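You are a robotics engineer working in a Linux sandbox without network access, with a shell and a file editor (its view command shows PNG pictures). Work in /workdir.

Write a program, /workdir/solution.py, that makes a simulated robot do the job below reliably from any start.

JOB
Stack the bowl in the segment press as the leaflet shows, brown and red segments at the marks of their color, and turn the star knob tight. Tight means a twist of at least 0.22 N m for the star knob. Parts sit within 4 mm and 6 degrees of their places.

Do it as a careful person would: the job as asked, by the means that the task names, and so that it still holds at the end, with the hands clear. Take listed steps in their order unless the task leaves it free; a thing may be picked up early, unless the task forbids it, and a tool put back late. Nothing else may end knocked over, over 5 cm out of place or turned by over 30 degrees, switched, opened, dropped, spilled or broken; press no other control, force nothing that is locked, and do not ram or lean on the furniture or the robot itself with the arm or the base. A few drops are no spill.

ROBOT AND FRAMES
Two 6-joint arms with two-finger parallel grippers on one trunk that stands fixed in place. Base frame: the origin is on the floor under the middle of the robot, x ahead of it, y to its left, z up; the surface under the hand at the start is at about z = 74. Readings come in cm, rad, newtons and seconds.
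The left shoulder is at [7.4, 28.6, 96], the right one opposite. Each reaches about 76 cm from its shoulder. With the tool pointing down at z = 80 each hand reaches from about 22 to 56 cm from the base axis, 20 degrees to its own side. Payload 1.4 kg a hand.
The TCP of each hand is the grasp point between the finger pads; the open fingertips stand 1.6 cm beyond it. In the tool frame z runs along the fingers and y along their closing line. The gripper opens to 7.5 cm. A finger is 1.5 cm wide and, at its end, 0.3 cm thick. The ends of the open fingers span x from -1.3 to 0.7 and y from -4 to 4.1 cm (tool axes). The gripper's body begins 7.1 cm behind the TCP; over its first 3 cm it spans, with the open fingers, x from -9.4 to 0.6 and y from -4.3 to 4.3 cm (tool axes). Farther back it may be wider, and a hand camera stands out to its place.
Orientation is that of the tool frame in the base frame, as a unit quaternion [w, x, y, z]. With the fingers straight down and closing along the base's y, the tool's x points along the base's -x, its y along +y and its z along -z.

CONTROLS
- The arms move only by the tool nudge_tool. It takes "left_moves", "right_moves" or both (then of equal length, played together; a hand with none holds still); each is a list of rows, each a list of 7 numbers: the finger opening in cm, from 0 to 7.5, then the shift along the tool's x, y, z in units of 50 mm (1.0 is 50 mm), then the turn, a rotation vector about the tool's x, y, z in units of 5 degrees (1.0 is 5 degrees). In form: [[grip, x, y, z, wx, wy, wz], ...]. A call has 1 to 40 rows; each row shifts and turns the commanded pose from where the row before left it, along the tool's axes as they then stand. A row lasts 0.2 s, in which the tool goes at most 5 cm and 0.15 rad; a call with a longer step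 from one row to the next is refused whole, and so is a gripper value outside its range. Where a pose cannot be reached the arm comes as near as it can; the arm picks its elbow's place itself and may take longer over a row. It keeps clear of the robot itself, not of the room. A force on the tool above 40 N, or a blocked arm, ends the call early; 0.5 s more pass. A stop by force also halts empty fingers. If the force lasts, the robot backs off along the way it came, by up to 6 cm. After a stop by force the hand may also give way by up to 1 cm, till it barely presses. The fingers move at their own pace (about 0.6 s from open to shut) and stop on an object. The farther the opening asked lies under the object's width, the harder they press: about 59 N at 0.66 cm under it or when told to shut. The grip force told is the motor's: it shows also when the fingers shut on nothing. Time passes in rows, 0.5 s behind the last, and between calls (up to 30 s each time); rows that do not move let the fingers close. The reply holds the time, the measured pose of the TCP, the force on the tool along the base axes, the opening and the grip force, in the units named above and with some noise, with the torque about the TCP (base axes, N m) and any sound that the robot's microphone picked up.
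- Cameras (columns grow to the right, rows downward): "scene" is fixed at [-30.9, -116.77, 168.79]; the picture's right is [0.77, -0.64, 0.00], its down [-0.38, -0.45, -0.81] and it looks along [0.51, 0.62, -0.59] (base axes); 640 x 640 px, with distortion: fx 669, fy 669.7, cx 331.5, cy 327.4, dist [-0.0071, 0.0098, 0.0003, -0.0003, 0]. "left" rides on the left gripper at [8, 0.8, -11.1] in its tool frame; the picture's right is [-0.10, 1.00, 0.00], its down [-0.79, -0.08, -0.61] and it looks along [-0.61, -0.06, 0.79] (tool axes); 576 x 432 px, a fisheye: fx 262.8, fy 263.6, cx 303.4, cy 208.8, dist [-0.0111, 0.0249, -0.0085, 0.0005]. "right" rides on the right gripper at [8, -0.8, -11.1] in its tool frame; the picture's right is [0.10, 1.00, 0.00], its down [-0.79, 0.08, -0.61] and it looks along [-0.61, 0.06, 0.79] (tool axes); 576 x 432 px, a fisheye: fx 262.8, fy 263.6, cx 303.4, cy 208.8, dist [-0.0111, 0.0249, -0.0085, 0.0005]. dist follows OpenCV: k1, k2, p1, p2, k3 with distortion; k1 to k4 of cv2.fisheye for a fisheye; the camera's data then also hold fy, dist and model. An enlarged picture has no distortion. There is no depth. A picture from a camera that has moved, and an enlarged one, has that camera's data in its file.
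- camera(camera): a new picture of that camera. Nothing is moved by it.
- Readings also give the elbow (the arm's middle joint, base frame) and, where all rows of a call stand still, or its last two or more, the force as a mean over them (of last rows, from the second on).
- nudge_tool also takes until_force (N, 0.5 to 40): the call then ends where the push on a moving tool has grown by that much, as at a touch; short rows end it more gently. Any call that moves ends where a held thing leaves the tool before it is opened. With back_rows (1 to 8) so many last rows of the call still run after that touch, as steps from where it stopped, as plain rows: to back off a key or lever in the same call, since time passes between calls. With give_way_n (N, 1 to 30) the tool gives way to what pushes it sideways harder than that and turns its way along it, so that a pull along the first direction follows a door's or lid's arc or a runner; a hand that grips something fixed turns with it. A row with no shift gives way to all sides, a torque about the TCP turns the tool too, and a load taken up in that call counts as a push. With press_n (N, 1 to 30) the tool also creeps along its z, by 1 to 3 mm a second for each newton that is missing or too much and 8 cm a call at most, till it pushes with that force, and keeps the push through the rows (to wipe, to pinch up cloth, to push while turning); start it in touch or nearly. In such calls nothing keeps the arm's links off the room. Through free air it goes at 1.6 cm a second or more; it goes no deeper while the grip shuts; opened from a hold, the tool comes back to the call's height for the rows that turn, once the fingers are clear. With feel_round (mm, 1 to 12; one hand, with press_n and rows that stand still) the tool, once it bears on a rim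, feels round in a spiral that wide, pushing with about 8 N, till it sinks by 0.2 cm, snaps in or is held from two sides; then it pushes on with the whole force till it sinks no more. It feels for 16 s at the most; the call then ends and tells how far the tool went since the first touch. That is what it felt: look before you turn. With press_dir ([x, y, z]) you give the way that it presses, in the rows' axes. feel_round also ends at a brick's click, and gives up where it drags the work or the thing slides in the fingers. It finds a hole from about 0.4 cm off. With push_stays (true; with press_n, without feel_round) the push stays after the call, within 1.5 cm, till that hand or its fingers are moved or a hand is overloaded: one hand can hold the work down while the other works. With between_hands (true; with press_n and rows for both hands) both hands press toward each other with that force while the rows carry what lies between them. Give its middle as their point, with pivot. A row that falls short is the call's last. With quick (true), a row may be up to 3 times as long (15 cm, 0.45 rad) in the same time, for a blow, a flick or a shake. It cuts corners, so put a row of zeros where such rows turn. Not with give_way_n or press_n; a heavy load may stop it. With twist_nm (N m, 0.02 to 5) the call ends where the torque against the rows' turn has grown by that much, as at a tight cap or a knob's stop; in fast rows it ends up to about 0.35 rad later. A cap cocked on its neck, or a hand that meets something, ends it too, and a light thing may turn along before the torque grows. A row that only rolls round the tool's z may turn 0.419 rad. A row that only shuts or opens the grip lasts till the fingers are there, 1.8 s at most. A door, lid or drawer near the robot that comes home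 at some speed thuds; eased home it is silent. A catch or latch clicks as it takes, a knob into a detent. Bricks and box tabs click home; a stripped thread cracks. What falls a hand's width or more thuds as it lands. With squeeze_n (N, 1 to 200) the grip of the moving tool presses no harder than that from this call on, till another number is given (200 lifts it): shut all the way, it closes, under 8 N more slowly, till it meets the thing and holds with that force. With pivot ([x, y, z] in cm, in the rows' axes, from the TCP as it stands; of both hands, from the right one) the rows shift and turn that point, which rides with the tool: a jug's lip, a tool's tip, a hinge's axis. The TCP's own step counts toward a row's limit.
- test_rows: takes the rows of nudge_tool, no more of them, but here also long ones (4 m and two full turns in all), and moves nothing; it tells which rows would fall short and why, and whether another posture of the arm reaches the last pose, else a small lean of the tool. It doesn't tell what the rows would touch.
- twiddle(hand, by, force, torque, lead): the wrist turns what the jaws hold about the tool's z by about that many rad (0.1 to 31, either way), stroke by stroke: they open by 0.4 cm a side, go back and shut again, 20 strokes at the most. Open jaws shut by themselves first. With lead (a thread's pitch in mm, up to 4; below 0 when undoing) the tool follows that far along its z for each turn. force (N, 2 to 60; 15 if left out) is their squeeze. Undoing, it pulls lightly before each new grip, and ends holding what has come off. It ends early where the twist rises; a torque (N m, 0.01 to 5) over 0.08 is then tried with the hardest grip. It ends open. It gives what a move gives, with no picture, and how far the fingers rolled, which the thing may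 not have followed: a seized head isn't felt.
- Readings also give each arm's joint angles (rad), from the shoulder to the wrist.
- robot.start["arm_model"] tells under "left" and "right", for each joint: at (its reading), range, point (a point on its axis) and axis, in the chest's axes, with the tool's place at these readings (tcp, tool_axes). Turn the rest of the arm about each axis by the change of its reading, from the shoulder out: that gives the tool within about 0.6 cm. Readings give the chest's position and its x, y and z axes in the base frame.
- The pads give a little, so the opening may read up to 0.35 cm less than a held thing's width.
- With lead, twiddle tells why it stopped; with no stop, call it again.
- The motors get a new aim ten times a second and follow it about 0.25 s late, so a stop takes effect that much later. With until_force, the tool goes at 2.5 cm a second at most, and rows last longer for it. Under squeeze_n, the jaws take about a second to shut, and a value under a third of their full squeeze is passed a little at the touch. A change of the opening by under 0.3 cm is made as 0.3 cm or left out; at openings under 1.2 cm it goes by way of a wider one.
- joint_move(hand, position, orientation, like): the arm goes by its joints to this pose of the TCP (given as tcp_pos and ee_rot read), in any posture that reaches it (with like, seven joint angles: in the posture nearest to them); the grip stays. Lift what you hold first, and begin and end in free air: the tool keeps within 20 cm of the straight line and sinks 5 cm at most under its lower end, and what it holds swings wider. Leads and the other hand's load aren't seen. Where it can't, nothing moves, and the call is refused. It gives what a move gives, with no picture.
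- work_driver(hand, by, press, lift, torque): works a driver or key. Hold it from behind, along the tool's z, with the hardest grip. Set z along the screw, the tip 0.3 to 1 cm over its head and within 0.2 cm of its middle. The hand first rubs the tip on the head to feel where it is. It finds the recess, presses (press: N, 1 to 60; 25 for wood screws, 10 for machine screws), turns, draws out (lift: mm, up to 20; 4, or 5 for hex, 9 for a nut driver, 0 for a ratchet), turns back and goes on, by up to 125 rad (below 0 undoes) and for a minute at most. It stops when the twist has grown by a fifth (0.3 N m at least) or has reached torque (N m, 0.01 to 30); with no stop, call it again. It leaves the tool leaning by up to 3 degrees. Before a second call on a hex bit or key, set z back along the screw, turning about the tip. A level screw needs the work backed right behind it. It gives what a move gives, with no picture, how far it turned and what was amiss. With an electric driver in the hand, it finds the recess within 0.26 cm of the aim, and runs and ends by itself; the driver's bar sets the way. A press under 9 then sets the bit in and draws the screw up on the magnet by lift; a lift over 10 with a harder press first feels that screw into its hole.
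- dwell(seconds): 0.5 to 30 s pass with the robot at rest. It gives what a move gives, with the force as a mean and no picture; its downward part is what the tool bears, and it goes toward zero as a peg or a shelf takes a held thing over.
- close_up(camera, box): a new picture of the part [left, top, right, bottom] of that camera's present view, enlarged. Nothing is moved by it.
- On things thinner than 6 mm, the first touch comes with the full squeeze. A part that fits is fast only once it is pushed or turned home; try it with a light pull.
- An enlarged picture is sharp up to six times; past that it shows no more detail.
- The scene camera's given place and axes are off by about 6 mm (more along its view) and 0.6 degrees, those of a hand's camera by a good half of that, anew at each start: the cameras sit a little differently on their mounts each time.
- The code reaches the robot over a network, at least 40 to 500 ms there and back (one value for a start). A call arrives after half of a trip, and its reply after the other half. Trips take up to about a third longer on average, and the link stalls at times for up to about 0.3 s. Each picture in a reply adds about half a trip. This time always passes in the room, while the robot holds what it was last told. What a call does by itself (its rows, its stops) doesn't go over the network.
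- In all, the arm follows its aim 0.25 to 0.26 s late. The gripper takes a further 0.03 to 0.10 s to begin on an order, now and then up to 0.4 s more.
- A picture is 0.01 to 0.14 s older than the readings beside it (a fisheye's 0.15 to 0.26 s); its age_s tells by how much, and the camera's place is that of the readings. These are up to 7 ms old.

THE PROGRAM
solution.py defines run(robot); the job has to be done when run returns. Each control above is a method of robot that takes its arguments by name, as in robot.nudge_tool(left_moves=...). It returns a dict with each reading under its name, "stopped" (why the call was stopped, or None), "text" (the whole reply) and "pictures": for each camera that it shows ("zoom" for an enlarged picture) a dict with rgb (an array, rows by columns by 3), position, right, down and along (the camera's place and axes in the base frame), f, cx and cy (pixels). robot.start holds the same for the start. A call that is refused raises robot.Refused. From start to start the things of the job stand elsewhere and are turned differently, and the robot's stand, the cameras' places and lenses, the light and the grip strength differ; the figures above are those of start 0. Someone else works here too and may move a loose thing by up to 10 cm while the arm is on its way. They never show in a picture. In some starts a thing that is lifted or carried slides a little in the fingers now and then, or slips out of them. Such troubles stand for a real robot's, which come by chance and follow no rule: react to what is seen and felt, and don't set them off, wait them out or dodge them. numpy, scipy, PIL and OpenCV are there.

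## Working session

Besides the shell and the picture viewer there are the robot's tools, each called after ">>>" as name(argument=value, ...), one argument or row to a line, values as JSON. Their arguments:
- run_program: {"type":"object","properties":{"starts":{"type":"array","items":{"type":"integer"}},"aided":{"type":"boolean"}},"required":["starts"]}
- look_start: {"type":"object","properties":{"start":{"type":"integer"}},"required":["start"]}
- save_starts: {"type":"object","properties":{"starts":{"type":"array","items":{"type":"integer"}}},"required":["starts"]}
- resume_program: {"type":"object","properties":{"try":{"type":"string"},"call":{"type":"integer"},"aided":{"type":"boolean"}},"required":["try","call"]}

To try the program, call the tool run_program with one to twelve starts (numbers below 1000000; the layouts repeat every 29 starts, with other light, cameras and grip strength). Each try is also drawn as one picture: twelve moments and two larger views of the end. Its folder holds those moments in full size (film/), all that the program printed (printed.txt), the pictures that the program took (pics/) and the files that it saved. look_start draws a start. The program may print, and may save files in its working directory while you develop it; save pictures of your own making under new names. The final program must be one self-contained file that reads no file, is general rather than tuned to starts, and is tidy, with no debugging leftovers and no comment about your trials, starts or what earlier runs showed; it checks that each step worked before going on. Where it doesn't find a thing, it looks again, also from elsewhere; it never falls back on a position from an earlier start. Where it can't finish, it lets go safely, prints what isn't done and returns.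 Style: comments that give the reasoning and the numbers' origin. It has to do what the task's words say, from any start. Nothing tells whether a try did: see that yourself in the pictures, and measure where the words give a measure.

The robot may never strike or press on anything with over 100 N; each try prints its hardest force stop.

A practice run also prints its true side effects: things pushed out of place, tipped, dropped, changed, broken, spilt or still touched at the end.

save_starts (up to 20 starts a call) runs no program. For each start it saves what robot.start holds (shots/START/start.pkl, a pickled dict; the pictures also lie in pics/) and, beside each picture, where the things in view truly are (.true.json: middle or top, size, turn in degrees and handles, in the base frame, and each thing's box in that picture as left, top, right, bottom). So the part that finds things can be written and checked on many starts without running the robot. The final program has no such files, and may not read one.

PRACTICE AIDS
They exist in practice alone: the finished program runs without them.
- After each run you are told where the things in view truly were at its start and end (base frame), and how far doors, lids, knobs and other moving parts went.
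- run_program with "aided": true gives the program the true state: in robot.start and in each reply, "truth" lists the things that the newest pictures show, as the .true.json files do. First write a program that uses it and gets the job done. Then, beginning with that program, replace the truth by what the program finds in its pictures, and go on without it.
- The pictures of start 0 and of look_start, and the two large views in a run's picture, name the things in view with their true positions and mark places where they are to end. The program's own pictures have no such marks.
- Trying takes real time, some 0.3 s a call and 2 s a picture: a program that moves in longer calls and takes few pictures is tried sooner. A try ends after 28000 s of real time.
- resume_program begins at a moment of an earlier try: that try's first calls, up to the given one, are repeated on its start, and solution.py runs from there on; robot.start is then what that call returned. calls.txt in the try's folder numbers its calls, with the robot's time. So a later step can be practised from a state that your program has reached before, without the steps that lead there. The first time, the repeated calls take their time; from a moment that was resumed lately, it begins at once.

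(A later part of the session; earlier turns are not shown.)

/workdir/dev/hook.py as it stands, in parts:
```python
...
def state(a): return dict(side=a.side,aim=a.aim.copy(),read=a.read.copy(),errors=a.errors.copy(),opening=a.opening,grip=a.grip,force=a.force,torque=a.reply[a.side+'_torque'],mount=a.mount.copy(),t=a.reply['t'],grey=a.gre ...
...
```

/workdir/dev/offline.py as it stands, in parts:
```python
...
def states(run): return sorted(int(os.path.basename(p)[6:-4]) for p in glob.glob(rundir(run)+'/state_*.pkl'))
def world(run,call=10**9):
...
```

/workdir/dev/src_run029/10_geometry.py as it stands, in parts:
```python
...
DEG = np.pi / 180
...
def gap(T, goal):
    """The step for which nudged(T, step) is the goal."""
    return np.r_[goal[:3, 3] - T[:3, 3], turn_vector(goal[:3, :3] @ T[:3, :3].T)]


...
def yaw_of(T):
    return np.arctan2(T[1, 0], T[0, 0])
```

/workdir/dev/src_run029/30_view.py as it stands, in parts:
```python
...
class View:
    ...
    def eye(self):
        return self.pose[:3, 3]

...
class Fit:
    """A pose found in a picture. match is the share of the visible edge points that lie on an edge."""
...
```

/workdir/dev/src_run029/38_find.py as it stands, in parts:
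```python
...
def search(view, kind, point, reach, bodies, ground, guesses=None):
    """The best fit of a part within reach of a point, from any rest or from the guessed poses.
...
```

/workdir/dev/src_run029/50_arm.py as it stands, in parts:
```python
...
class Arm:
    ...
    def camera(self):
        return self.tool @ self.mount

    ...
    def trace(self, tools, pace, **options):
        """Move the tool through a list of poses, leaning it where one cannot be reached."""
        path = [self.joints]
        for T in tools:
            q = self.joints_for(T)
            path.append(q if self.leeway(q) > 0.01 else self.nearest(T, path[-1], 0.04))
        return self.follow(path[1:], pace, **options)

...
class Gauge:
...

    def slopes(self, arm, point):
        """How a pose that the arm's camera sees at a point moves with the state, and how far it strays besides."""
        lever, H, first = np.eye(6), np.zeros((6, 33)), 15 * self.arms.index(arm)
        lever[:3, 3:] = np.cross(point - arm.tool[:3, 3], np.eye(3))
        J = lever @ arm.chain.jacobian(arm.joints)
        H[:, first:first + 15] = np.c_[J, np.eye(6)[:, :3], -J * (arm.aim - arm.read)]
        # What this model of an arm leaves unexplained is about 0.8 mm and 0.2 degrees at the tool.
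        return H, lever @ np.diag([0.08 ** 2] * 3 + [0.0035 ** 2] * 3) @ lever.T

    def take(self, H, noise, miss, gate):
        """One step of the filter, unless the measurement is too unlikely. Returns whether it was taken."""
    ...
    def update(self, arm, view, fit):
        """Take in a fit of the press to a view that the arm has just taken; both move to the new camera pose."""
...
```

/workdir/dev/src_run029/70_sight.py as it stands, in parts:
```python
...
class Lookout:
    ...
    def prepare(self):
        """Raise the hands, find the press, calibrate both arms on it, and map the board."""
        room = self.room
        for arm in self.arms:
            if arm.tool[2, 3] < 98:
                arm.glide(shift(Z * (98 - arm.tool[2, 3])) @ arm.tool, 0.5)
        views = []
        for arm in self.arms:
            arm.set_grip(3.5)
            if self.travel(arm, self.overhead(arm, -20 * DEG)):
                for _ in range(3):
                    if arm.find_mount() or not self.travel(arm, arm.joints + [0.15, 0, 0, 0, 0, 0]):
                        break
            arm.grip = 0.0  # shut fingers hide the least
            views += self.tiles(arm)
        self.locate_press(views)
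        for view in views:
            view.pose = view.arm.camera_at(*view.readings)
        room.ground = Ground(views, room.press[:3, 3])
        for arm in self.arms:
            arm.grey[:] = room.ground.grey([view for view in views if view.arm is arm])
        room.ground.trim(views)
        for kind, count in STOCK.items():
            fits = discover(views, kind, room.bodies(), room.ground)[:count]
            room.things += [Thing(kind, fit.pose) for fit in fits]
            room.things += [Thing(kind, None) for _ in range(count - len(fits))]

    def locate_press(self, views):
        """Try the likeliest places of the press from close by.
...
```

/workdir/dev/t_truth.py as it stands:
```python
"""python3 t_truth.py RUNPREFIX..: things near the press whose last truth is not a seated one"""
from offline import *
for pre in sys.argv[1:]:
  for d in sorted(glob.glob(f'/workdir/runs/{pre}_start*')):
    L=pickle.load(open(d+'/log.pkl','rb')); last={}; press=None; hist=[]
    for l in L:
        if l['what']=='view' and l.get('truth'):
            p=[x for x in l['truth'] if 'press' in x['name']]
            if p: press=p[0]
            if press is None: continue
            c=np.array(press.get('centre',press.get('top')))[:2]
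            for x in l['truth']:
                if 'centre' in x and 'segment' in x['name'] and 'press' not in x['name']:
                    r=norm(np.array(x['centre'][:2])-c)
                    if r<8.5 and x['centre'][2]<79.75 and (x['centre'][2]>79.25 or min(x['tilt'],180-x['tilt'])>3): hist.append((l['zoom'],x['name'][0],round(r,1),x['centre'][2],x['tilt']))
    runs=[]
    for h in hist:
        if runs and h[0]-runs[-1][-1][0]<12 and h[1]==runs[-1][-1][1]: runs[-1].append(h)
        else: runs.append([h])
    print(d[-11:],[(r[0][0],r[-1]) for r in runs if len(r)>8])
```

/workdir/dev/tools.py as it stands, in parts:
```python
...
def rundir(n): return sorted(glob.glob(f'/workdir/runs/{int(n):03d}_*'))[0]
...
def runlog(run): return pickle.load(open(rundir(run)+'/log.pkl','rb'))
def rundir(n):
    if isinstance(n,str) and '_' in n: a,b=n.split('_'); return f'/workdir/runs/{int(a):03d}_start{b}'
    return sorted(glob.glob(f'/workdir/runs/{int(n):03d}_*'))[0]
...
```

View /tmp/a.png

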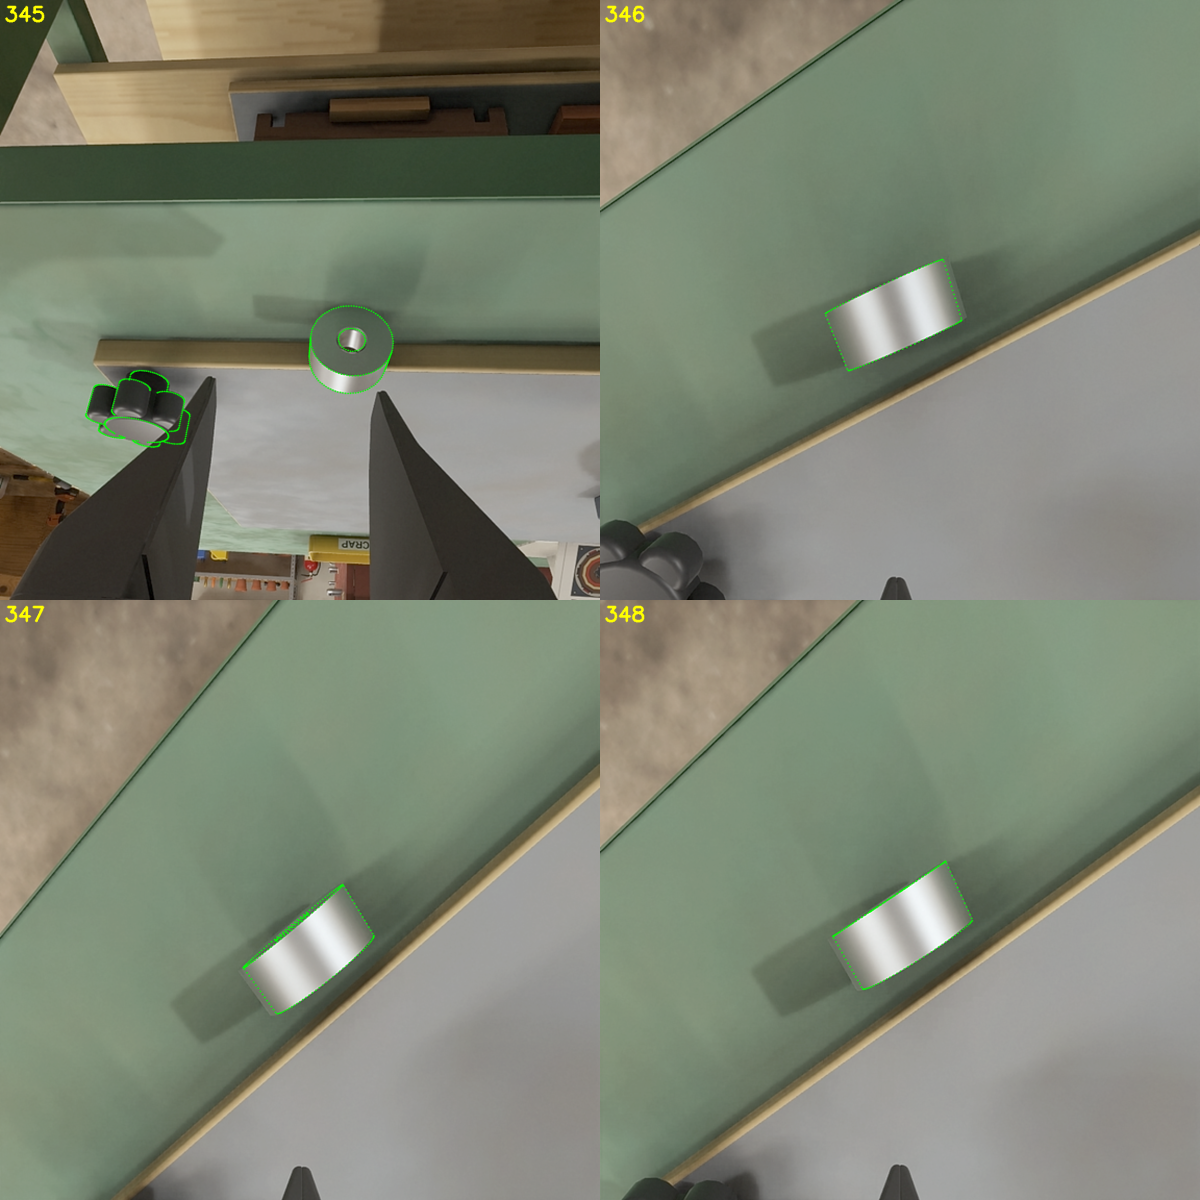

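```bash
cd /workdir/dev; cat > t_drift.py <<'E'
"""python3 t_drift.py RUN [every]: the gauge's state at each plan"""
from offline import *
np.set_printoptions(suppress=True,linewidth=220,precision=1)
run=sys.argv[1]; every=int(sys.argv[2]) if len(sys.argv)>2 else 1
for c in states(run)[::every]:
    d=pickle.load(open(f'{rundir(run)}/state_{c}.pkl','rb')); s,C=d['gauge']
    print(c,'press',s[30:32],'sd',np.sqrt(np.diag(C))[30:32].round(2),'L',s[6:9],'R',s[21:24],'Roff',(s[15:21]*1000).round().astype(int),'Rc',(s[24:30]*100).round().astype(int))
print(d['ground']['pose'][:2,3],d['ground']['half'])
E
python3 t_drift.py 29_110
```

```text
45 press [ 39.7 -19.9] sd [0.9 0.4] L [-0.3  0.   0.3] R [-1.  -0.   0.2] Roff [  2  -1 -16 -65 -12 -47] Rc [33  5  2  7  9 10]
127 press [ 39.8 -19.9] sd [0.9 0.4] L [-0.2  0.   0.3] R [-1.1 -0.   0.3] Roff [  0   2 -14 -71 -13 -50] Rc [37  1  1  3 11  9]
164 press [ 39.8 -20. ] sd [0.9 0.4] L [-0.3 -0.   0.3] R [-1.   0.   0.4] Roff [ -3   2 -10 -75 -14 -55] Rc [30  1  2  4 11 10]
221 press [ 39.6 -19.9] sd [0.9 0.4] L [-0.1 -0.  -0. ] R [-1.2  0.   0.4] Roff [  0   2 -10 -75 -14 -55] Rc [30  1  2  4 11 10]
251 press [ 39.6 -19.9] sd [0.9 0.4] L [-0.1 -0.  -0. ] R [-1.2  0.   0.4] Roff [  0   2 -10 -75 -14 -55] Rc [30  1  2  4 11 10]
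287 press [ 39.5 -19.8] sd [0.9 0.4] L [-0.2  0.1 -0. ] R [-1.1 -0.1  0.4] Roff [  3  -2   0 -80 -14 -51] Rc [32  0  2  4 11 10]
317 press [ 39.5 -19.8] sd [0.9 0.4] L [-0.2  0.1 -0. ] R [-1.1 -0.1  0.4] Roff [  4  -1   0 -81 -14 -51] Rc [32  0  1  4 11 10]
350 press [ 39.5 -19.8] sd [0.9 0.4] L [-0.2  0.1 -0. ] R [-1.1 -0.1  0.5] Roff [  3  -2   0 -81 -14 -50] Rc [32  0  1  4 11 10]
436 press [ 39.6 -19.7] sd [0.9 0.4] L [-0.3  0.1 -0. ] R [-1.  -0.1  0.5] Roff [  8  -1   1 -82 -13 -50] Rc [39  2  2  5 13 11]
462 press [ 39.6 -19.7] sd [0.9 0.4] L [-0.3  0.1 -0. ] R [-1.  -0.1  0.5] Roff [  7   0   1 -82 -13 -50] Rc [39  2  2  5 13 11]
498 press [ 39.6 -19.7] sd [0.9 0.4] L [-0.3  0.1 -0. ] R [-1.  -0.1  0.5] Roff [  6   1   0 -82 -14 -51] Rc [38  1  2  5 13 10]
514 press [ 39.6 -19.7] sd [0.9 0.4] L [-0.3  0.1 -0. ] R [-1.  -0.1  0.5] Roff [  6   1   0 -82 -14 -51] Rc [38  1  2  5 13 10]
531 press [ 39.6 -19.7] sd [0.9 0.4] L [-0.3  0.1 -0. ] R [-1.  -0.1  0.5] Roff [  6   1   0 -82 -14 -51] Rc [38  1  2  5 13 10]
556 press [ 39.6 -19.7] sd [0.9 0.4] L [-0.3  0.1 -0. ] R [-1.  -0.1  0.5] Roff [  7   0   0 -82 -14 -51] Rc [37  1  2  5 12 10]
559 press [ 39.6 -19.7] sd [0.9 0.4] L [-0.3  0.1  0.1] R [-1.  -0.1  0.5] Roff [  7   0   0 -82 -14 -51] Rc [37  1  2  5 12 10]
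575 press [ 39.6 -19.7] sd [0.9 0.4] L [-0.3  0.1  0.1] R [-1.  -0.1  0.5] Roff [  6   0   0 -82 -14 -51] Rc [37  1  2  5 12 10]
589 press [ 39.6 -19.7] sd [0.9 0.4] L [-0.3  0.1  0.1] R [-1.  -0.1  0.5] Roff [  6   0   0 -82 -14 -51] Rc [37  1  2  5 12 10]
623 press [ 39.6 -19.7] sd [0.9 0.4] L [-0.3  0.1  0.1] R [-1.  -0.1  0.5] Roff [  6   0   0 -82 -14 -51] Rc [36  1  1  5 12  9]
635 press [ 39.6 -19.7] sd [0.9 0.4] L [-0.3  0.1  0.1] R [-1.  -0.1  0.5] Roff [  6   0   0 -82 -14 -51] Rc [36  1  1  5 12  9]
650 press [ 39.6 -19.7] sd [0.9 0.4] L [-0.3  0.1  0.1] R [-1.  -0.1  0.5] Roff [  6   0   0 -82 -14 -51] Rc [36  1  1  5 12  9]
696 press [ 39.6 -19.7] sd [0.9 0.4] L [-0.3  0.1  0.1] R [-0.9 -0.1  0.5] Roff [  8   0  -2 -80 -14 -51] Rc [36  1  2  5 12  9]
711 press [ 39.6 -19.6] sd [0.9 0.4] L [-0.3  0.1  0.1] R [-0.9 -0.1  0.5] Roff [  8   0  -2 -80 -14 -51] Rc [36  1  2  5 12  9]
742 press [ 39.6 -19.6] sd [0.9 0.4] L [-0.4  0.1  0.1] R [-0.9 -0.1  0.5] Roff [  9   1  -2 -80 -14 -50] Rc [36  1  2  6 12  9]
769 press [ 39.7 -19.6] sd [0.9 0.4] L [-0.4  0.1  0.1] R [-0.9 -0.1  0.5] Roff [ 10   1  -3 -79 -14 -50] Rc [35  1  2  6 12  9]
772 press [ 39.7 -19.6] sd [0.9 0.4] L [-0.4  0.1  0.1] R [-0.9 -0.1  0.5] Roff [ 10   1  -3 -79 -14 -50] Rc [35  1  2  6 12  9]
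808 press [ 39.7 -19.4] sd [0.9 0.4] L [-0.5  0.1  0.1] R [-0.8 -0.1  0.5] Roff [ 14   1  -2 -79 -14 -50] Rc [35  1  3  6 12  9]
906 press [ 40.7 -17.7] sd [0.8 0.4] L [-2.   0.2  0.1] R [ 0.7 -0.2  0.2] Roff [ 67  -5  -4 -73 -14 -48] Rc [34  1  3  5 10  9]
908 press [ 40.7 -17.7] sd [0.8 0.4] L [-2.   0.2  0.1] R [ 0.7 -0.2  0.2] Roff [ 67  -5  -4 -73 -14 -48] Rc [34  1  3  5 10  9]
[ 49.6 -19.8] [20.2 43.3]
```

```bash
cd /workdir/dev; cat > t_drift2.py <<'E'
"""python3 t_drift2.py RUN z0 z1: the arm's errors at each view"""
from offline import *
np.set_printoptions(suppress=True,linewidth=220,precision=1)
run=sys.argv[1]; z0,z1=map(int,sys.argv[2:4]); L=runlog(run)
fits={e['zoom']:e for e in L if e['what']=='fit' and e['tag']=='press'}
for e in L:
    if e['what']=='view' and z0<=e['zoom']<=z1:
        f=fits.get(e['zoom']); s=e['errors']
        print(e['zoom'],e['side'][0],'press',e['press'][:2,3],f"{yaw_of(e['press'])/DEG:.1f}",s[6:9],(s[:6]*1000).round().astype(int),'lag',((e['aim']-e['read'])*1000).round().astype(int),*(('miss',gap(e['pose']@f['pose'],e['press'])*[10,10,10,57,57,57],round(f['match'],2),f['count']) if f else ()))
E
python3 t_drift2.py 29_110 312 346; grep "PLAN.*base disc" ../runs/029_start110/trace.txt
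```

```text
312 r press [ 39.8 -19.3] 91.3 [-0.7 -0.1  0.4] [ 18   1  -4 -78 -14 -50] lag [ 13 -23   9 -29  25  -9] miss [-1.7  1.4 -0.9  0.4 -0.2 -0.1] 0.65 420
313 r press [ 39.8 -19.3] 91.3 [-0.7 -0.1  0.4] [ 19   0  -4 -77 -14 -50] lag [  6  26   5 -27  19  -7] miss [-1.8  0.4 -1.   0.3 -0.2 -0.2] 0.63 391
314 r press [ 39.8 -19.3] 91.4 [-0.7 -0.1  0.4] [ 19   0  -4 -77 -14 -50] lag [  3  23   5 -32  17  -9] miss [-1.7  0.9 -1.2  0.5 -0.1 -0.3] 0.67 406
315 r press [ 39.8 -19.3] 91.4 [-0.6 -0.1  0.4] [ 20   0  -4 -77 -14 -50] lag [  4  19  12 -32  22  -6] miss [-1.6  1.1 -1.2  0.5 -0.1 -0.4] 0.64 403
316 r press [ 39.8 -19.2] 91.5 [-0.6 -0.1  0.4] [ 21  -1  -4 -77 -14 -50] lag [  5  18   7 -27  22  12] miss [-1.6  0.9 -1.3  0.4 -0.2 -0. ] 0.65 403
317 r press [ 39.9 -19.2] 91.5 [-0.6 -0.1  0.4] [ 22  -1  -4 -76 -14 -50] lag [  4 -25   3 -21  14  10] miss [-1.8  1.  -1.   0.4 -0.1 -0.2] 0.66 394
318 r press [ 39.9 -19.2] 91.6 [-0.6 -0.1  0.4] [ 23  -1  -4 -76 -14 -49] lag [  4 -21   1 -21 -16  12] miss [-1.6  0.2 -0.8  0.3 -0.  -0.4] 0.65 391
319 r press [ 39.9 -19.1] 91.6 [-0.5 -0.1  0.4] [ 24  -2  -4 -76 -14 -49] lag [  0  21  24 -22  19  -7] miss [-1.7  0.  -0.9  0.4 -0.1 -0.2] 0.61 364
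320 r press [ 39.9 -19.1] 91.7 [-0.5 -0.1  0.3] [ 25  -2  -4 -76 -14 -49] lag [  2 -21  11  41  20  -7] miss [-2.8  0.3 -1.2  0.3  0.1 -0.3] 0.66 389
321 r press [ 40. -19.] 91.8 [-0.4 -0.1  0.3] [ 27  -2  -3 -75 -14 -49] lag [  1 -19  10  38  20  -5] miss [-2.7  0.5 -1.1  0.3  0.1 -0.4] 0.64 389
322 r press [ 40. -19.] 91.9 [-0.4 -0.1  0.3] [ 29  -2  -3 -75 -14 -49] lag [  0 -18   9  35  20  -7] miss [-2.2  0.4 -0.8  0.4  0.1 -0.4] 0.68 392
323 r press [ 40.  -18.9] 92.0 [-0.3 -0.1  0.3] [ 31  -2  -3 -75 -14 -49] lag [  0 -18   9  35  20  -7] miss [-2.2  0.3 -0.8  0.3  0.1 -0.4] 0.64 392
324 r press [ 40.  -18.9] 92.1 [-0.3 -0.1  0.3] [ 32  -3  -3 -75 -14 -49] lag [  3 -17 -35  22  18  -5] miss [-2.6  1.2 -0.8  0.2  0.1 -0. ] 0.61 391
325 r press [ 40.1 -18.8] 92.2 [-0.2 -0.1  0.3] [ 34  -3  -3 -75 -14 -49] lag [ -3  14 -35  21 -15  -7] miss [-1.4  2.2 -1.   0.6 -0.1  0.3] 0.65 411
326 r press [ 40.1 -18.8] 92.2 [-0.2 -0.1  0.3] [ 35  -3  -3 -75 -14 -49] lag [ -1  19 -36  22  -9  -5] miss [-1.6  1.9 -0.6  0.4 -0.2 -0.1] 0.63 402
327 r press [ 40.1 -18.7] 92.3 [-0.2 -0.1  0.3] [ 36  -3  -3 -74 -14 -49] lag [ -2  17 -34  18 -13 -13] miss [-1.4  2.3 -0.7  0.5 -0.2  0.2] 0.65 416
328 r press [ 40.1 -18.7] 92.4 [-0.1 -0.1  0.3] [ 37  -3  -3 -74 -14 -49] lag [ -2  17 -30 -26  -9 -11] miss [-1.9  1.5 -0.6  0.3  0.  -0. ] 0.61 397
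329 r press [ 40.2 -18.6] 92.4 [-0.1 -0.1  0.3] [ 39  -3  -3 -74 -14 -49] lag [ -1 -29  17 -31  -8 -12] miss [-1.7  1.2 -0.8  0.3 -0.1  0.1] 0.63 408
330 r press [ 40.2 -18.6] 92.5 [-0.  -0.1  0.3] [ 41  -3  -3 -74 -14 -49] lag [ -3 -17  19 -25 -13 -12] miss [-1.6  1.1 -0.5  0.4 -0.  -0.1] 0.63 382
331 r press [ 40.2 -18.5] 92.6 [ 0.  -0.1  0.3] [ 43  -4  -4 -74 -14 -49] lag [ -3 -20  14 -13 -15 -16] miss [-1.9  0.8 -0.7  0.4  0.1 -0.5] 0.65 391
332 r press [ 40.3 -18.5] 92.8 [ 0.1 -0.1  0.3] [ 45  -4  -4 -74 -14 -49] lag [ -1 -18  18  -9 -19 -19] miss [-1.6  1.1 -0.6  0.3 -0.   0. ] 0.66 388
333 r press [ 40.3 -18.4] 92.9 [ 0.1 -0.1  0.3] [ 47  -4  -4 -74 -14 -49] lag [  3  24  16 -37  12  17] miss [-1.7  0.2 -0.6  0.2 -0.1 -0.5] 0.63 399
334 r press [ 40.3 -18.3] 93.0 [ 0.2 -0.2  0.3] [ 49  -4  -4 -73 -14 -48] lag [  3  24  16 -37  12  17] miss [-1.5  0.1 -0.7  0.2 -0.1 -0.4] 0.64 398
335 r press [ 40.4 -18.2] 93.2 [ 0.3 -0.2  0.3] [ 52  -4  -4 -73 -14 -48] lag [  5 -28 -31  22  11  10] miss [-1.6  1.3 -1.   0.3 -0.   0.4] 0.65 392
336 r press [ 40.4 -18.2] 93.2 [ 0.3 -0.2  0.3] [ 53  -4  -4 -73 -14 -48] lag [ -8  19 -36  22 -18 -17] miss [-1.1  1.4 -0.7  0.5 -0.1  0.4] 0.65 401
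337 r press [ 40.4 -18.1] 93.3 [ 0.3 -0.2  0.2] [ 55  -4  -4 -73 -14 -48] lag [ -5  15 -33  18 -13  11] miss [-1.4  1.8 -0.7  0.4 -0.  -0.3] 0.63 401
338 r press [ 40.5 -18.1] 93.4 [ 0.4 -0.2  0.2] [ 56  -4  -4 -73 -14 -48] lag [ -6  20 -33 -27 -12 -14] miss [-0.9  1.  -0.4  0.3 -0.1 -0.1] 0.61 390
339 r press [ 40.5 -18. ] 93.5 [ 0.4 -0.2  0.2] [ 57  -4  -4 -73 -14 -48] lag [ -3 -25  11 -33  -9 -12] miss [-1.4  1.1 -0.4  0.2 -0.  -0.1] 0.65 410
340 r press [ 40.5 -18. ] 93.6 [ 0.5 -0.2  0.2] [ 59  -4  -4 -73 -14 -48] lag [ -4 -27  15 -37 -11 -15] miss [-1.2  0.9 -0.4  0.1 -0.1  0.2] 0.62 394
341 r press [ 40.6 -17.9] 93.7 [ 0.5 -0.2  0.2] [ 61  -4  -4 -73 -14 -48] lag [ -4  33   8 -17 -16  -7] miss [-1.1  1.4 -0.4  0.4 -0.1 -0.1] 0.65 373
342 r press [ 40.6 -17.9] 93.8 [ 0.6 -0.2  0.2] [ 63  -4  -4 -73 -14 -48] lag [-10  16  15 -42 -17 -14] miss [-0.8  1.  -0.8  0.4 -0.1 -0.2] 0.66 423
343 r press [ 40.6 -17.8] 93.8 [ 0.6 -0.2  0.2] [ 64  -5  -4 -73 -14 -48] lag [-11  19  25 -58 -20 -14] miss [ 0.5  0.6 -0.2  0.3 -0.5 -0.1] 0.54 375
344 r press [ 40.6 -17.8] 93.9 [ 0.6 -0.2  0.2] [ 65  -5  -4 -73 -14 -48] lag [ -7 -20 -33  28 -16 -14] miss [-0.8  0.5 -0.2  0.4 -0.1 -0.2] 0.78 343
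345 r press [ 40.7 -17.7] 94.0 [ 0.7 -0.2  0.2] [ 67  -5  -4 -73 -14 -48] lag [  4  16  13 -18 -13  -2]
346 r press [ 40.7 -17.7] 94.0 [ 0.7 -0.2  0.2] [ 67  -5  -4 -73 -14 -48] lag [  5  31 -28  27  16   7]
1411.5 z301 PLAN [call 808] base disc [ 63.5 -18.5  77.2] t0 lean 30 pinch 0 right -> seat 0 effort 0 lean 30 cost 23 cpu 134 wall 1955
```

```bash
cd /workdir/dev; python3 - <<'E'
p='src/50_arm.py'; s=open(p).read()
s=s.replace('''    def slopes(self, arm, point):
''','''    def pin(self):
        """Declare the press's pose exact. Pictures tell only how the arms stand to it, so all three could
        otherwise drift away together from the map of the board."""
        self.take(np.eye(33)[30:], 1e-8 * np.eye(3), np.zeros(3), 1)

    def slopes(self, arm, point):
''')
open(p,'w').write(s)
p='src/70_sight.py'; s=open(p).read()
s=s.replace('''        self.locate_press(views)
        for view in views:''','''        self.locate_press(views)
        self.gauge.pin()
        for view in views:''')
open(p,'w').write(s)
E
cat > t_pin.py <<'E'
"""python3 t_pin.py RUN..: replays the press fits after the survey with and without pinning; error of the arm at parts it then looks at"""
from offline import *
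np.set_printoptions(suppress=True,linewidth=220,precision=1)
for run in sys.argv[1:]:
    L=runlog(run); out=[]
    for pin in (0,1):
        job=world(run,states(run)[0]); g=job.gauge; p0=g.press; s0=g.state.copy()
        if pin: g.pin()
        views={e['zoom']:e for e in L if e['what']=='view'}; res=[]; forgets=[0]
        old=g.forget_press
        def f(T): forgets[0]+=1; old(T)
        g.forget_press=f
        for e in L:
            if e['what']=='fit' and e['tag']=='press' and e['zoom']>21:
                v=views[e['zoom']]; arm=job.arms[v['side']=='right']; arm.read,arm.aim,arm.mount=v['read'],v['aim'],v['mount']
                class V: pose=arm.camera
                fit=Fit(arm.camera@e['pose'],information=np.diag([1e4]*3+[1e6]*3)); res.append(gap(fit.pose,g.press)); g.update(arm,V,fit)
        res=np.array(res)*[10,10,10,57,57,57]
        out.append(f"press {gap(p0,g.press)[[0,1,5]]*[10,10,57]} Rshift {(g.state-s0)[21:24]*10} J1 {(g.state-s0)[[0,15]]*1000} rms {np.sqrt((res**2).mean(0))} f{forgets[0]}")
    print(run,*out,sep='\n   ')
E
python3 t_pin.py 29_110 29_124 29_126 29_122 29_111
```

```text
29_110
   press [ 9.5 22.   3.7] Rshift [17.1 -1.   0.1] J1 [-57.4  63.5] rms [1.  0.7 0.6 0.2 0.1 0.1] f0
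   press [-0. -0.  0.] Rshift [ 0.7 -0.2 -0.3] J1 [ 7.1 -2.2] rms [1.  0.7 0.6 0.2 0.1 0.1] f0
29_124
   press [0.2 2.5 0.4] Rshift [ 2.4 -0.1  1.3] J1 [-5.2  6.8] rms [0.7 0.7 0.6 0.1 0.1 0.1] f0
   press [-0.  0.  0.] Rshift [ 1.6 -0.   1.3] J1 [-0.   0.6] rms [0.7 0.7 0.6 0.1 0.1 0.1] f0
29_126
   press [ -6.8 -15.9  -3.2] Rshift [-11.7   2.3   2.2] J1 [ 31.8 -55.1] rms [1.  1.  0.6 0.2 0.1 0.1] f0
   press [-0.  0.  0.] Rshift [ 0.7 -0.9  1.4] J1 [-0.   1.7] rms [1.1 1.  0.6 0.2 0.1 0.1] f0
29_122
   press [-3.4 -0.  -0. ] Rshift [-1.6 -2.5 -2.3] J1 [8.4 9.1] rms [0.7 1.  0.6 0.1 0.1 0.1] f0
   press [-0.  0.  0.] Rshift [ 1.9 -2.7 -2.4] J1 [7.8 9.6] rms [0.7 1.  0.6 0.1 0.1 0.1] f0
29_111
   press [-1.  -3.1 -0.7] Rshift [-1.3  1.2  2.9] J1 [  2.8 -10.7] rms [0.7 0.8 0.6 0.2 0.1 0.2] f2
   press [ 0.6 -0.   0. ] Rshift [ 1.7 -0.8  2.8] J1 [-9.2  2.5] rms [0.7 0.8 0.6 0.2 0.1 0.2] f2
```

```bash
cd /workdir/dev; t(){ awk -v a=$2 -v b=$3 '{z=substr($2,2)+0} z>=a&&z<=b' ../runs/029_start$1/trace.txt | cut -c1-${4:-175}; echo; }; t 110 243 256 230; t 110 263 268; t 111 293 298; t 111 266 269 230
```

```text
1027.6 z243 down [-0.4  0.1  1.3 -0.6 -0.2  0.3]
1031.7 z244 LEFT maple segment [ 0.3 -0.1 -0.  -0.   0.   0.1] 0.91 91
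1031.7 z244 PLAN [call 623] spider [58.9  7.4 78.8] t0 lean 25 pinch 1 left -> [43.5 -0.3] t0 effort 1 lean 25 cost 27 cpu 90 wall 1449
1031.7 z244    narrow right [ 42.9 -13.9  85. ] [ 21.5 -50.9 104.1]
1049.2 z245    refit TARGET spider [58.9  7.4 78.8] 0.85 [ 6.8 -1.5  1.3  0.2 -0.1  0.9]
1057.2 z246    held 0.79 310 [18.7  0.3 27.2 -0.2 29.5 -1. ] open 0.51
1059.8 z246    !! nudge_tool left hand out of reach, approached as far as the arm can: row 1 (row 1: the arm can't take that pose from this posture; short by 0.0 cm and 0.052 rad)
1065.3 z246 PICK FAILED 3.12
1065.3 z246 HUNT spider [58.9  7.7 80. ] False
1068.4 z247   -> [56.6  9.1 79.1]
1068.4 z247 PLAN [call 635] spider [56.6  9.1 79.1] t0 lean 25 pinch 1 left -> [43.5 -0.3] t0 effort 1 lean 25 cost 32 cpu 93 wall 1484
1073.1 z248    refit TARGET spider [56.6  9.1 79.1] 0.86 [ 1.1 -1.  -1.7  0.3  0.2  0.1]
1081.5 z249    held 0.85 255 [-1.2 -0.  -0.3 -0.   0.5 -0.2] open 0.54
1092.0 z251    refit TARGET spider [42.9 -0.3 79. ] 0.87 [ 1.1  2.2 -0.4  0.   0.2  0.1]
1092.0 z251 PLAN [call 650] spider [43.  -0.1 79. ] t0 lean 10 pinch 1 right -> seat 60 effort 0 lean 10 cost 12 cpu 93 wall 1510
1107.6 z252    refit TARGET spider [43.  -0.1 79. ] 0.87 [-0.2  1.   3.8  0.4  0.1 -0.1]
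1107.6 z252    level right 3.07 3.04
1116.8 z253    held 0.73 315 [-0.1  0.  -0.2  0.1 -0.1  0. ] open 0.54
1123.4 z254    PRESS NOT SEEN

1189.3 z263 seat [ 0.1  0.8 -0.5 -0.4  0.1  0.4] [-1.1  0.9  4.4]
1193.7 z264 LEFT spider [ 0.1  0.6 -0.6 -0.   0.3  0.5] 0.84 330
1193.7 z264 PLAN [call 696] walnut ring [ 38.2 -40.   76.7] t0 lean 0 pinch 0 right -> seat 0 effort 0 lean 0 cost 10 cpu 99 wall 1654
1203.6 z265    refit TARGET walnut ring [ 38.2 -40.   76.7] 0.8 [ 1.5  1.1 -0.7  0.   0.3  0.4]
1213.5 z266    held 0.85 318 [-1.9 -0.1  1.  -0.2 -0.2 -1.2] open 2.37
1213.5 z266    !! nudge_tool heard: thud stopped in row 9 (right hand): the held thing left the tool
1218.9 z266 SLIPPED 0.0 [ 44.3 -36.8  97.4]
1222.2 z266 HUNT walnut ring [ 38.3 -38.9  95.9] False
1226.4 z267   -> [ 45.7 -37.5  76.6]
1226.4 z267 PLAN [call 711] walnut ring [ 45.7 -37.5  76.6] t0 lean 0 pinch 0 right -> seat 0 effort 0 lean 0 cost 10 cpu 100 wall 1688
1230.2 z268    refit TARGET walnut ring [ 45.7 -37.5  76.6] 0.74 [ 2.   0.1  0.4 -0.   0.  -0. ]

1340.6 z293 seat [ 0.9  0.4 -1.  -0.  -0.1  0.2] [-1.5 -0.4  3.7]
1345.3 z294 LEFT walnut ring [ 0.9  0.6 -1.2  0.2 -0.1  0.1] 0.78 420
1345.3 z294 PLAN [call 798] maple ring [ 50.2 -63.   76.6] t12 lean 18 pinch 0 right -> seat 0 effort 0 lean 30 cost 13 cpu 111 wall 1922
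1356.7 z295    refit TARGET maple ring [ 50.2 -63.   76.6] 0.79 [-7.8 -6.4 -1.5 -0.6  0.1 -0.8]
1365.5 z296    held 0.8 348 [ 0.6  0.2 -0.3 -0.   0.  -0.1] open 2.35
1365.5 z296    !! nudge_tool stopped in row 7 (right hand): the held thing left the tool
1370.0 z296 SLIPPED 0.0 [ 43.6 -62.4  97.9]
1372.4 z296 HUNT maple ring [ 49.  -62.7  97.4] False
1378.8 z297   -> [ 47.6 -61.   76.7]
1378.8 z297 PLAN [call 812] maple ring [ 47.6 -61.   76.7] t0 lean 10 pinch 0 right -> seat 0 effort 0 lean 10 cost 11 cpu 113 wall 1952
1381.7 z298    refit TARGET maple ring [ 47.6 -61.   76.7] 0.85 [-0.2  1.8 -0.5 -0.1  0.3  0.3]

1215.0 z266 gate [-0.7  0.4 -2.8  0.3  1.1 -0.1]
1218.8 z266   step [ 1.5 -0.5 -8.3  0.2  0.6 -0.4] [-6.3  9.1  3.3]
1220.3 z266   step [-0.4  1.8 -5.3  0.3  1.1 -0.3] [-7.2  8.7  3.6]
1221.6 z266   step [-0.6  2.7 -2.4  0.3  1.3  0. ] [-3.9  4.9  3. ]
1223.5 z266   step [-0.7  3.  -1.8  0.4  1.4 -0.1] [-5.9  7.8  1.9]
1223.5 z267   stall [-1.3  1.5 -1.4 -0.2  1.5 -0.3] [-1.7  1.9  0. ]
1223.5 z268 down [-1.3  1.4 -1.3 -0.2  1.4 -0.3]
1223.5 z268    !! nudge_tool left hand out of reach, approached as far as the arm can: row 1 (row 1: the arm can't take that pose from this posture; short by 0.0 cm and 0.07 rad)
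1229.0 z269 LEFT maple segment [ 0.4  0.7  0.2 -0.  -0.1 -2.1] 0.96 88
1229.0 z269 PLAN [call 723] spider [66.7  6.7 79. ] t0 lean 40 pinch 2 left -> seat 60 effort 0 lean 40 cost 34 cpu 106 wall 1726
```

```bash
cd /workdir/dev; t(){ awk -v a=$2 -v b=$3 '{z=substr($2,2)+0} z>=a&&z<=b' ../runs/029_start$1/trace.txt | grep -v " step \| gate " | cut -c1-${4:-175}; echo; }; t 124 386 437 200; python3 t_truth.py 029
```

```text
1648.3 z390 down [ 2.3  0.5 -0.5 -0.1 -0.1 -0. ]
1651.0 z390   sink [  3.4  -0.4 -30.9   0.5  -0.9  -0.2] [-0.2 -1.5  3.2] 52.3
1652.9 z390   sink [  3.4  -0.5 -13.9  -0.   -0.7   0.2] [-0.8  0.9  2.6] 52.6
1654.5 z390   sink [ 3.2 -0.1 -2.5  0.1 -1.2 -0.2] [-0.3  1.1  3.6] 18.0
1656.7 z390   sink [ 2.8  0.1 -1.5 -0.1 -0.7  0. ] [8.  3.9 0.6] 17.4
1656.7 z391 seat [ 2.   0.7 -1.3 -0.3 -0.7  0. ] [8.  3.9 0.6]
1656.7 z391    !! nudge_tool right hand out of reach, approached as far as the arm can: row 1 (row 1: the arm can't take that pose from this posture; short by 0.0 cm and 0.07 rad)
1661.9 z392 LEFT base disc [ 1.4  0.5 -1.6 -0.   0.1  0. ] 0.88 311
1661.9 z392 PLAN [call 1030] washer [ 41.7 -51.7  76.3] t1 lean 10 pinch 0 right -> seat 0 effort 0 lean 10 cost 11 cpu 120 wall 2304
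1661.9 z392    narrow right [ 47.4 -20.1  94.1] [ 41.6 -51.9  82.2]
1671.2 z393    refit TARGET washer [ 41.7 -51.7  76.3] 0.76 [1.1 2.8 0.2 0.2 0.1 0. ]
1682.3 z394    held 0.75 165 [-1.3  0.   1.  -0.8 -0.5  0.1] open 3.2
1704.8 z401   stall [ -0.2  -0.4 -13.8  -0.2  -0.2  -0. ] [-0.3 -0.6  0. ]
1704.8 z402 down [-0.2 -0.5 -1.3 -0.2 -0.2 -0. ]
1707.8 z402   sink [-1.   0.5 -7.6  0.   0.   0. ] [11.2  1.9  1.4] 53.3
1709.2 z402   sink [-0.9  0.  -3.8 -0.1  0.1  0.1] [11.   1.9  1.8] 52.9
1711.3 z402   sink [-0.1  0.  -0.5 -0.  -0.1  0. ] [ 1.2 -0.2  3.1] 52.6
1711.3 z403 seat [-0.7 -0.2 -0.3 -0.1 -0.1 -0. ] [ 1.2 -0.2  3.1]
1715.4 z404 LEFT washer [ 0.9 -0.3  0.7  0.1  0.2 -0. ] 0.88 140
1715.4 z404 PLAN [call 1065] star knob [ 41.2 -59.9  77.1] t0 lean 5 pinch 0 right -> seat 0 effort 0 lean 5 cost 12 cpu 122 wall 2370
1724.2 z405    refit TARGET star knob [ 41.2 -59.9  77.1] 0.77 [ 0.4  0.   0.1  0.9  0.8 -0.5]
1736.0 z406    held 0.69 350 [ 0.8  0.1 -0.1 -0.9  2.   0.1] open 4.22
1759.2 z413   stall [-0.3  0.7 -2.  -0.1  0.3 -0.1] [-0.4  0.9  0. ]
1759.2 z414 down [-0.4  0.6 -2.  -0.1  0.3  0.1]
1773.8 z415 thread [-12.5   8.1   0.8   1.    2.3   3.9]
1776.3 z415 pull [-1.5  1.   5.9 -0.   0.4  0. ]
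1792.8 z421 down [ 0.  -0.3 -0.1  0.5 -0.5 -1.3]
1792.8 z421    !! nudge_tool stopped in row 35 (right hand): the torque grew by the amount asked
1806.5 z422 thread [-1.   1.  -0.1 -0.1  1.2 24.7]
1833.3 z423 stroke [  0.1  -0.1 169.8] True False False 4.29
1856.7 z424 stroke [  0.1  -0.  169.1] True False False 4.29
1856.7 z424    !! nudge_tool right hand out of reach, approached as far as the arm can: row 1 (row 1: the arm can't take that pose from this posture; short by 0.0 cm and 0.052 rad)
1884.0 z425 stroke [  0.2  -0.1 168.3] True False False 4.28
1909.4 z426 stroke [  0.1   0.2 167.6] True False False 4.26
1934.3 z427 stroke [  0.1   0.1 166.9] True False False 4.26
1960.8 z428 stroke [  0.    0.1 166. ] True False False 4.25
1987.4 z429 stroke [  0.3   0.  165.3] True False False 4.25
2010.9 z430 stroke [  0.1   0.1 164.5] True False False 4.24
2037.7 z431 stroke [  0.1   0.1 163.8] True False False 4.24
2064.9 z432 stroke [  0.   0. 163.] True False False 4.22
2078.1 z433    !! nudge_tool stopped in row 7 (right hand): the torque grew by the amount asked
2082.1 z433 stroke [  0.2  -0.1 162.4] True True False 4.22
2104.3 z434 stroke [  0.7  -0.4 163.1] True False False 4.19
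2114.9 z435    !! nudge_tool stopped in row 4 (right hand): the torque grew by the amount asked
2117.4 z435 stroke [  0.1   0.  162.2] True True False 4.24
2127.8 z436    !! nudge_tool stopped in row 34 (right hand): the torque grew by the amount asked
2137.0 z436 stroke [  0.7  -0.4 163.1] True False True 4.2
2140.2 z437 knob at [  0.2   0.1 161.9]
2149.2 z437 END cpu 132.86 wall 3237.75

29_start107 []
29_start109 [(68, (82, 'p', 6.8, 79.7, 0))]
29_start110 []
29_start111 [(74, (109, 'p', 6.6, 79.4, 1))]
29_start112 []
29_start113 []
29_start114 []
29_start115 []
29_start116 []
29_start122 []
29_start124 []
29_start126 [(67, (101, 'w', 6.7, 79.4, 2))]
```

```bash
cd /workdir/dev; cat > t_bias.py <<'E'
import glob,re,sys,numpy as np
np.set_printoptions(suppress=True,precision=1)
rows={}
for d in sorted(sum((glob.glob(f'/workdir/runs/{r}_start*') for r in sys.argv[1:]),[])):
    part=None
    for l in open(d+'/trace.txt'):
        if 'PLAN [' in l:
            part=re.search(r'\] ([a-z ]+) \[',l).group(1); lean=l.split('lean ')[-1].split()[0]; side=re.search(r'(left|right) ->',l).group(1)[0]; downs=stalls=0; first=None
        if ' down [' in l: downs+=1
        if 'stall' in l: stalls+=1
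        m=re.search(r' seat \[(.*?)\]',l)
        if m and 'PLAN' not in l: seat=np.array(m.group(1).split(),float)
        m=re.search(r'LEFT .* \[(.*?)\]',l)
        if m and part in('spider','base disc','washer'):
            left=np.array(m.group(1).split(),float)
            rows.setdefault(part,[]).append(f"{d.split('start')[1]}{side}{lean}:a{downs}s{stalls}({seat[0]:.1f},{seat[1]:.1f}|{left[0]:.1f},{left[1]:.1f})")
for k,v in rows.items(): print(k,*v)
E
python3 t_bias.py 026 027 028 029
```

```text
spider 61r30:a1s0(-0.2,0.6|0.0,0.0) 64r30:a1s0(-0.2,0.4|0.1,0.1) 66r45:a1s4(0.5,0.1|-0.1,0.1) 75r15:a1s0(-0.1,0.4|-0.1,0.3) 79r25:a1s0(0.3,0.1|0.3,0.2) 82l40:a1s0(-0.3,-0.1|-0.3,-0.1) 100r0:a1s0(-0.0,0.1|-0.1,-0.2) 102l30:a1s4(0.4,0.2|0.3,0.0) 103r0:a1s0(0.1,0.0|-0.6,0.6) 106l25:a1s1(-0.2,0.3|0.1,0.4) 87r15:a1s0(-0.1,-0.3|0.1,-0.2) 88r5:a1s0(0.1,0.5|0.1,0.1) 89r5:a1s0(-0.2,0.7|-0.5,0.2) 91r0:a1s0(-0.4,0.5|-0.4,-0.1) 94l10:a1s0(0.9,0.2|0.9,0.1) 96l30:a1s0(0.4,-0.3|0.2,0.0) 98r5:a1s0(0.2,0.4|0.2,0.1) 99r25:a1s0(0.6,-0.2|0.1,0.2) 103r0:a1s0(0.1,-0.7|0.1,-0.5) 75l40:a1s0(-0.4,-0.6|-0.2,-0.3) 83r10:a1s0(0.0,-0.1|-0.2,-0.3) 107r25:a1s0(0.3,0.4|0.2,0.3) 109r5:a1s0(0.5,-0.0|0.3,0.1) 110r10:a1s0(0.1,0.8|0.1,0.6) 111l40:a1s1(0.1,-0.6|-0.1,-0.2) 112r15:a1s0(-0.2,0.5|-0.1,0.4) 113r25:a1s0(0.0,0.3|0.1,0.1) 114r25:a1s0(-0.1,0.4|0.1,0.2) 115r30:a1s0(0.3,0.4|0.2,0.1) 116r10:a1s0(0.1,0.5|-0.3,0.5) 122r30:a1s0(-0.3,0.5|-0.2,0.3) 124r45:a1s1(0.8,0.3|0.3,0.3) 126r30:a2s4(-0.4,-0.0|-0.2,-0.1)
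base disc 61r0:a1s0(0.7,0.5|0.7,0.5) 64r20:a1s0(-0.1,0.4|-0.7,0.6) 66r30:a1s1(1.4,0.2|1.0,0.2) 75r5:a1s1(-0.7,0.5|-1.1,0.6) 79r20:a1s0(-0.1,0.8|-0.5,0.6) 82r40:a1s2(1.9,0.6|1.5,0.4) 100r5:a1s0(-0.4,1.2|-0.4,0.9) 102l5:a1s0(0.1,0.4|0.1,0.4) 103r15:a1s0(-0.2,1.5|-0.3,1.2) 106l35:a1s0(1.9,-0.8|1.7,-0.7) 87r0:a1s0(0.4,1.4|0.3,0.9) 88r10:a1s0(-0.6,0.9|-1.0,0.2) 89r0:a1s0(-0.2,1.5|-0.4,1.6) 91r15:a1s1(-0.2,0.2|-0.5,-0.0) 94l20:a1s0(1.4,0.4|1.7,0.4) 96l10:a1s0(0.0,1.0|-0.1,0.4) 98r5:a1s0(-0.1,0.5|-0.5,0.5) 99r0:a1s4(-0.5,0.9|-0.7,1.1) 103r15:a1s0(-0.5,0.4|-0.9,0.4) 75r5:a1s0(-0.4,0.6|-0.7,0.8) 83r5:a1s0(0.8,0.0|0.8,-0.0) 107r25:a1s0(1.5,-0.0|1.7,-0.0) 109r25:a1s1(1.8,0.7|1.8,0.8) 110r30:a4s10(2.1,-0.1|2.1,0.4) 111r40:a1s0(1.2,0.4|0.4,0.2) 112r5:a1s0(0.8,-0.2|1.0,-0.2) 113r0:a1s0(1.1,0.4|1.0,0.4) 114r5:a1s0(0.1,-0.7|0.1,-0.6) 115r30:a1s0(1.8,0.6|2.0,0.4) 116r0:a1s0(0.3,0.8|0.7,0.9) 122r20:a1s0(-0.7,1.3|-0.8,1.1) 124r30:a1s0(2.0,0.7|1.4,0.5) 126r5:a1s0(0.1,-0.9|-0.6,-1.0)
washer 61r10:a1s0(-0.1,-0.6|-0.3,0.7) 64r0:a1s1(-0.3,0.2|0.9,0.3) 66r10:a2s4(-1.1,0.0|1.0,-0.0) 75r0:a1s0(0.2,-1.2|-0.0,0.6) 79r10:a1s0(-0.1,-0.3|-0.8,0.7) 82r10:a1s0(-0.2,-0.5|-0.9,0.2) 100r0:a1s0(-0.3,0.2|0.9,0.3) 102l0:a1s0(-0.3,-0.1|-0.1,1.0) 103r0:a1s0(-1.3,0.1|-0.2,0.3) 106l0:a1s0(-0.7,0.5|0.9,0.3) 87r0:a1s0(-0.8,0.4|0.3,0.5) 88r0:a1s0(0.1,-0.8|0.2,0.1) 89r0:a1s0(-0.7,0.0|0.8,0.1) 91r0:a1s1(-0.4,-0.3|0.8,-0.1) 94l0:a2s4(-0.4,-1.2|0.9,0.5) 96l0:a1s1(-1.1,-0.2|0.2,-0.3) 98r0:a1s0(-0.4,-0.4|1.0,-0.2) 99r0:a1s2(-0.7,0.6|0.3,0.7) 103r0:a1s0(-0.5,0.3|0.8,0.3) 75r0:a1s0(-0.0,-0.7|-0.3,1.0) 83r0:a1s0(-0.9,1.5|-0.1,-0.7) 107r0:a1s2(-0.3,0.0|0.2,0.0) 109r0:a1s0(-0.5,-0.8|0.1,0.3) 111r10:a1s1(-0.7,-0.2|0.9,0.1) 112r0:a1s0(0.2,0.1|0.4,-1.0) 113r0:a1s0(-0.3,-0.3|0.7,-0.3) 114r0:a1s0(0.1,-0.5|-0.8,1.1) 115r0:a1s0(-0.3,0.2|1.1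,0.1) 116r0:a1s0(-0.2,-0.5|0.9,-0.3) 122r0:a1s0(-0.8,0.1|0.4,0.2) 124r10:a1s1(-0.7,-0.2|0.9,-0.3) 126r0:a1s0(-0.5,0.1|-0.9,1.3)
```

```bash
cd /workdir/dev; python3 show.py 29_110 2 620 340 344; cat show.py | head -50; cat t_seepress.py
```

```text
"""python3 show.py RUN cols size [raw] [crop=x0,y0,x1,y1] z1 z2 .. -> /tmp/a.png with the logged fits drawn"""
import sys; sys.path.insert(0,'/workdir/dev')
from tools import *
G={}; loadsrc(G)
KINDS={k.name:k for k in G['STOCK']}
def getview(run,n,L=None,z=None):
    L=L or runlog(run); z=z or zoompaths(run); l=[l for l in L if l['what']=='view' and l['zoom']==n][0]
    d=loadpic(z[n]); v=G['View'](d['rgb'],d['f'],[d['cx'],d['cy']],l['pose'],l['grey']); v.log=l; v.number=n
    v.blind=cv2.dilate(v.silhouette(G['hand'](l['opening'],l['side']),l['tool'],9),np.ones((7,7)))
    return v
def overlay(v,items,k=2,g=.7):
    im=cv2.resize(gamma(v.rgb,g),None,fx=k,fy=k,interpolation=cv2.INTER_CUBIC)
    for shape,T,col in items:
        idx,_=shape.visible(G['carry'](G['inverse'](T),v.eye))
        for p in v.project(G['carry'](T,shape.points[idx])):
            cv2.circle(im,tuple(np.clip(((p+.5)*k-.5)*4,-1e5,1e5).round().astype(int).tolist()),2*k,col,-1,cv2.LINE_AA,2)
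    return im
def sheet(ims,cols,size,out='/tmp/a.png'):
    ims=[cv2.resize(i,(size,int(size*i.shape[0]/i.shape[1])),interpolation=cv2.INTER_AREA) for i in ims]
    h=max(i.shape[0] for i in ims); ims=[np.pad(i,((0,h-i.shape[0]),(0,0),(0,0))) for i in ims]
    ims+=[np.zeros_like(ims[0])]*(-len(ims)%cols)
    Image.fromarray(np.vstack([np.hstack(ims[i:i+cols]) for i in range(0,len(ims),cols)])).save(out)
if __name__=='__main__':
    run,cols,size=sys.argv[1],int(sys.argv[2]),int(sys.argv[3]); L=runlog(run); z=zoompaths(run); ims=[]; raw=False; crop=None
    for a in sys.argv[4:]:
        if a in('raw','fit'): raw=a=='raw'; continue
        if a.startswith('crop='): crop=[int(x) for x in a[5:].split(',')] if a[5:] else None; continue
        n=int(a); v=getview(run,n,L,z)
        items=[] if raw else [((G['PRESS'] if f['kind']=='press' else KINDS[f['kind']].shape),v.pose@f['pose'],{'press':(0,255,255),'held':(255,0,255)}.get(f['tag'],(0,255,0))) for f in L if f['what']=='fit' and f['zoom']==n and f['pose'] is not None]
        k=2 if not crop else 3
        im=overlay(v,items,k)
        if crop: im=np.ascontiguousarray(im[crop[1]*k:crop[3]*k,crop[0]*k:crop[2]*k])
        cv2.putText(im,a,(8,40),0,1.3,(255,255,0),3); ims.append(im)
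    sheet(ims,cols,size)
"""python3 t_seepress.py RUN..: see_press anew on every view where it was tried; counts by stage"""
from offline import *
import re,time
np.set_printoptions(suppress=True,linewidth=200,precision=1)
for run in sys.argv[1:]:
    L=runlog(run); z=zoompaths(run); call=None; todo=[]
    for line in open(rundir(run)+'/trace.txt'):
        m=re.search(r'PLAN \[call (\d+)\] (\w+ ?\w*)',line)
        if m: call,name=int(m.group(1)),m.group(2)
        m=re.search(r'z(\d+) +PRESS NOT SEEN',line)
        if m: todo.append((int(m.group(1)),call,name))
    cs=[(f['count'],round(f['match'],2),f['zoom']) for f in L if f['what']=='fit' and f['tag']=='press']
    print(run,'low counts',sorted(cs)[:12],sum(c[0]<=170 for c in cs),len(cs))
    for n,call,name in todo[:14]:
        job=world(run,call); room=job.room; v=getview(run,n,L,z); room.move_press(v.log['press'])
        job.gauge.update=lambda *a:None; room.move_press=lambda T:None
        hf=[f for f in L if f['what']=='fit' and f['zoom']==n and f['tag'] in('held','left')]; held=None
        if hf:
            held=[t for t in room.things if t.kind.name==hf[0]['kind'] and t.seat is None][0]; held.pose=v.pose@hf[0]['pose']
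        T=job.see_press(None,v,held); print('  ',n,name,None if T is None else gap(room.press,T)*G['MM'])
```

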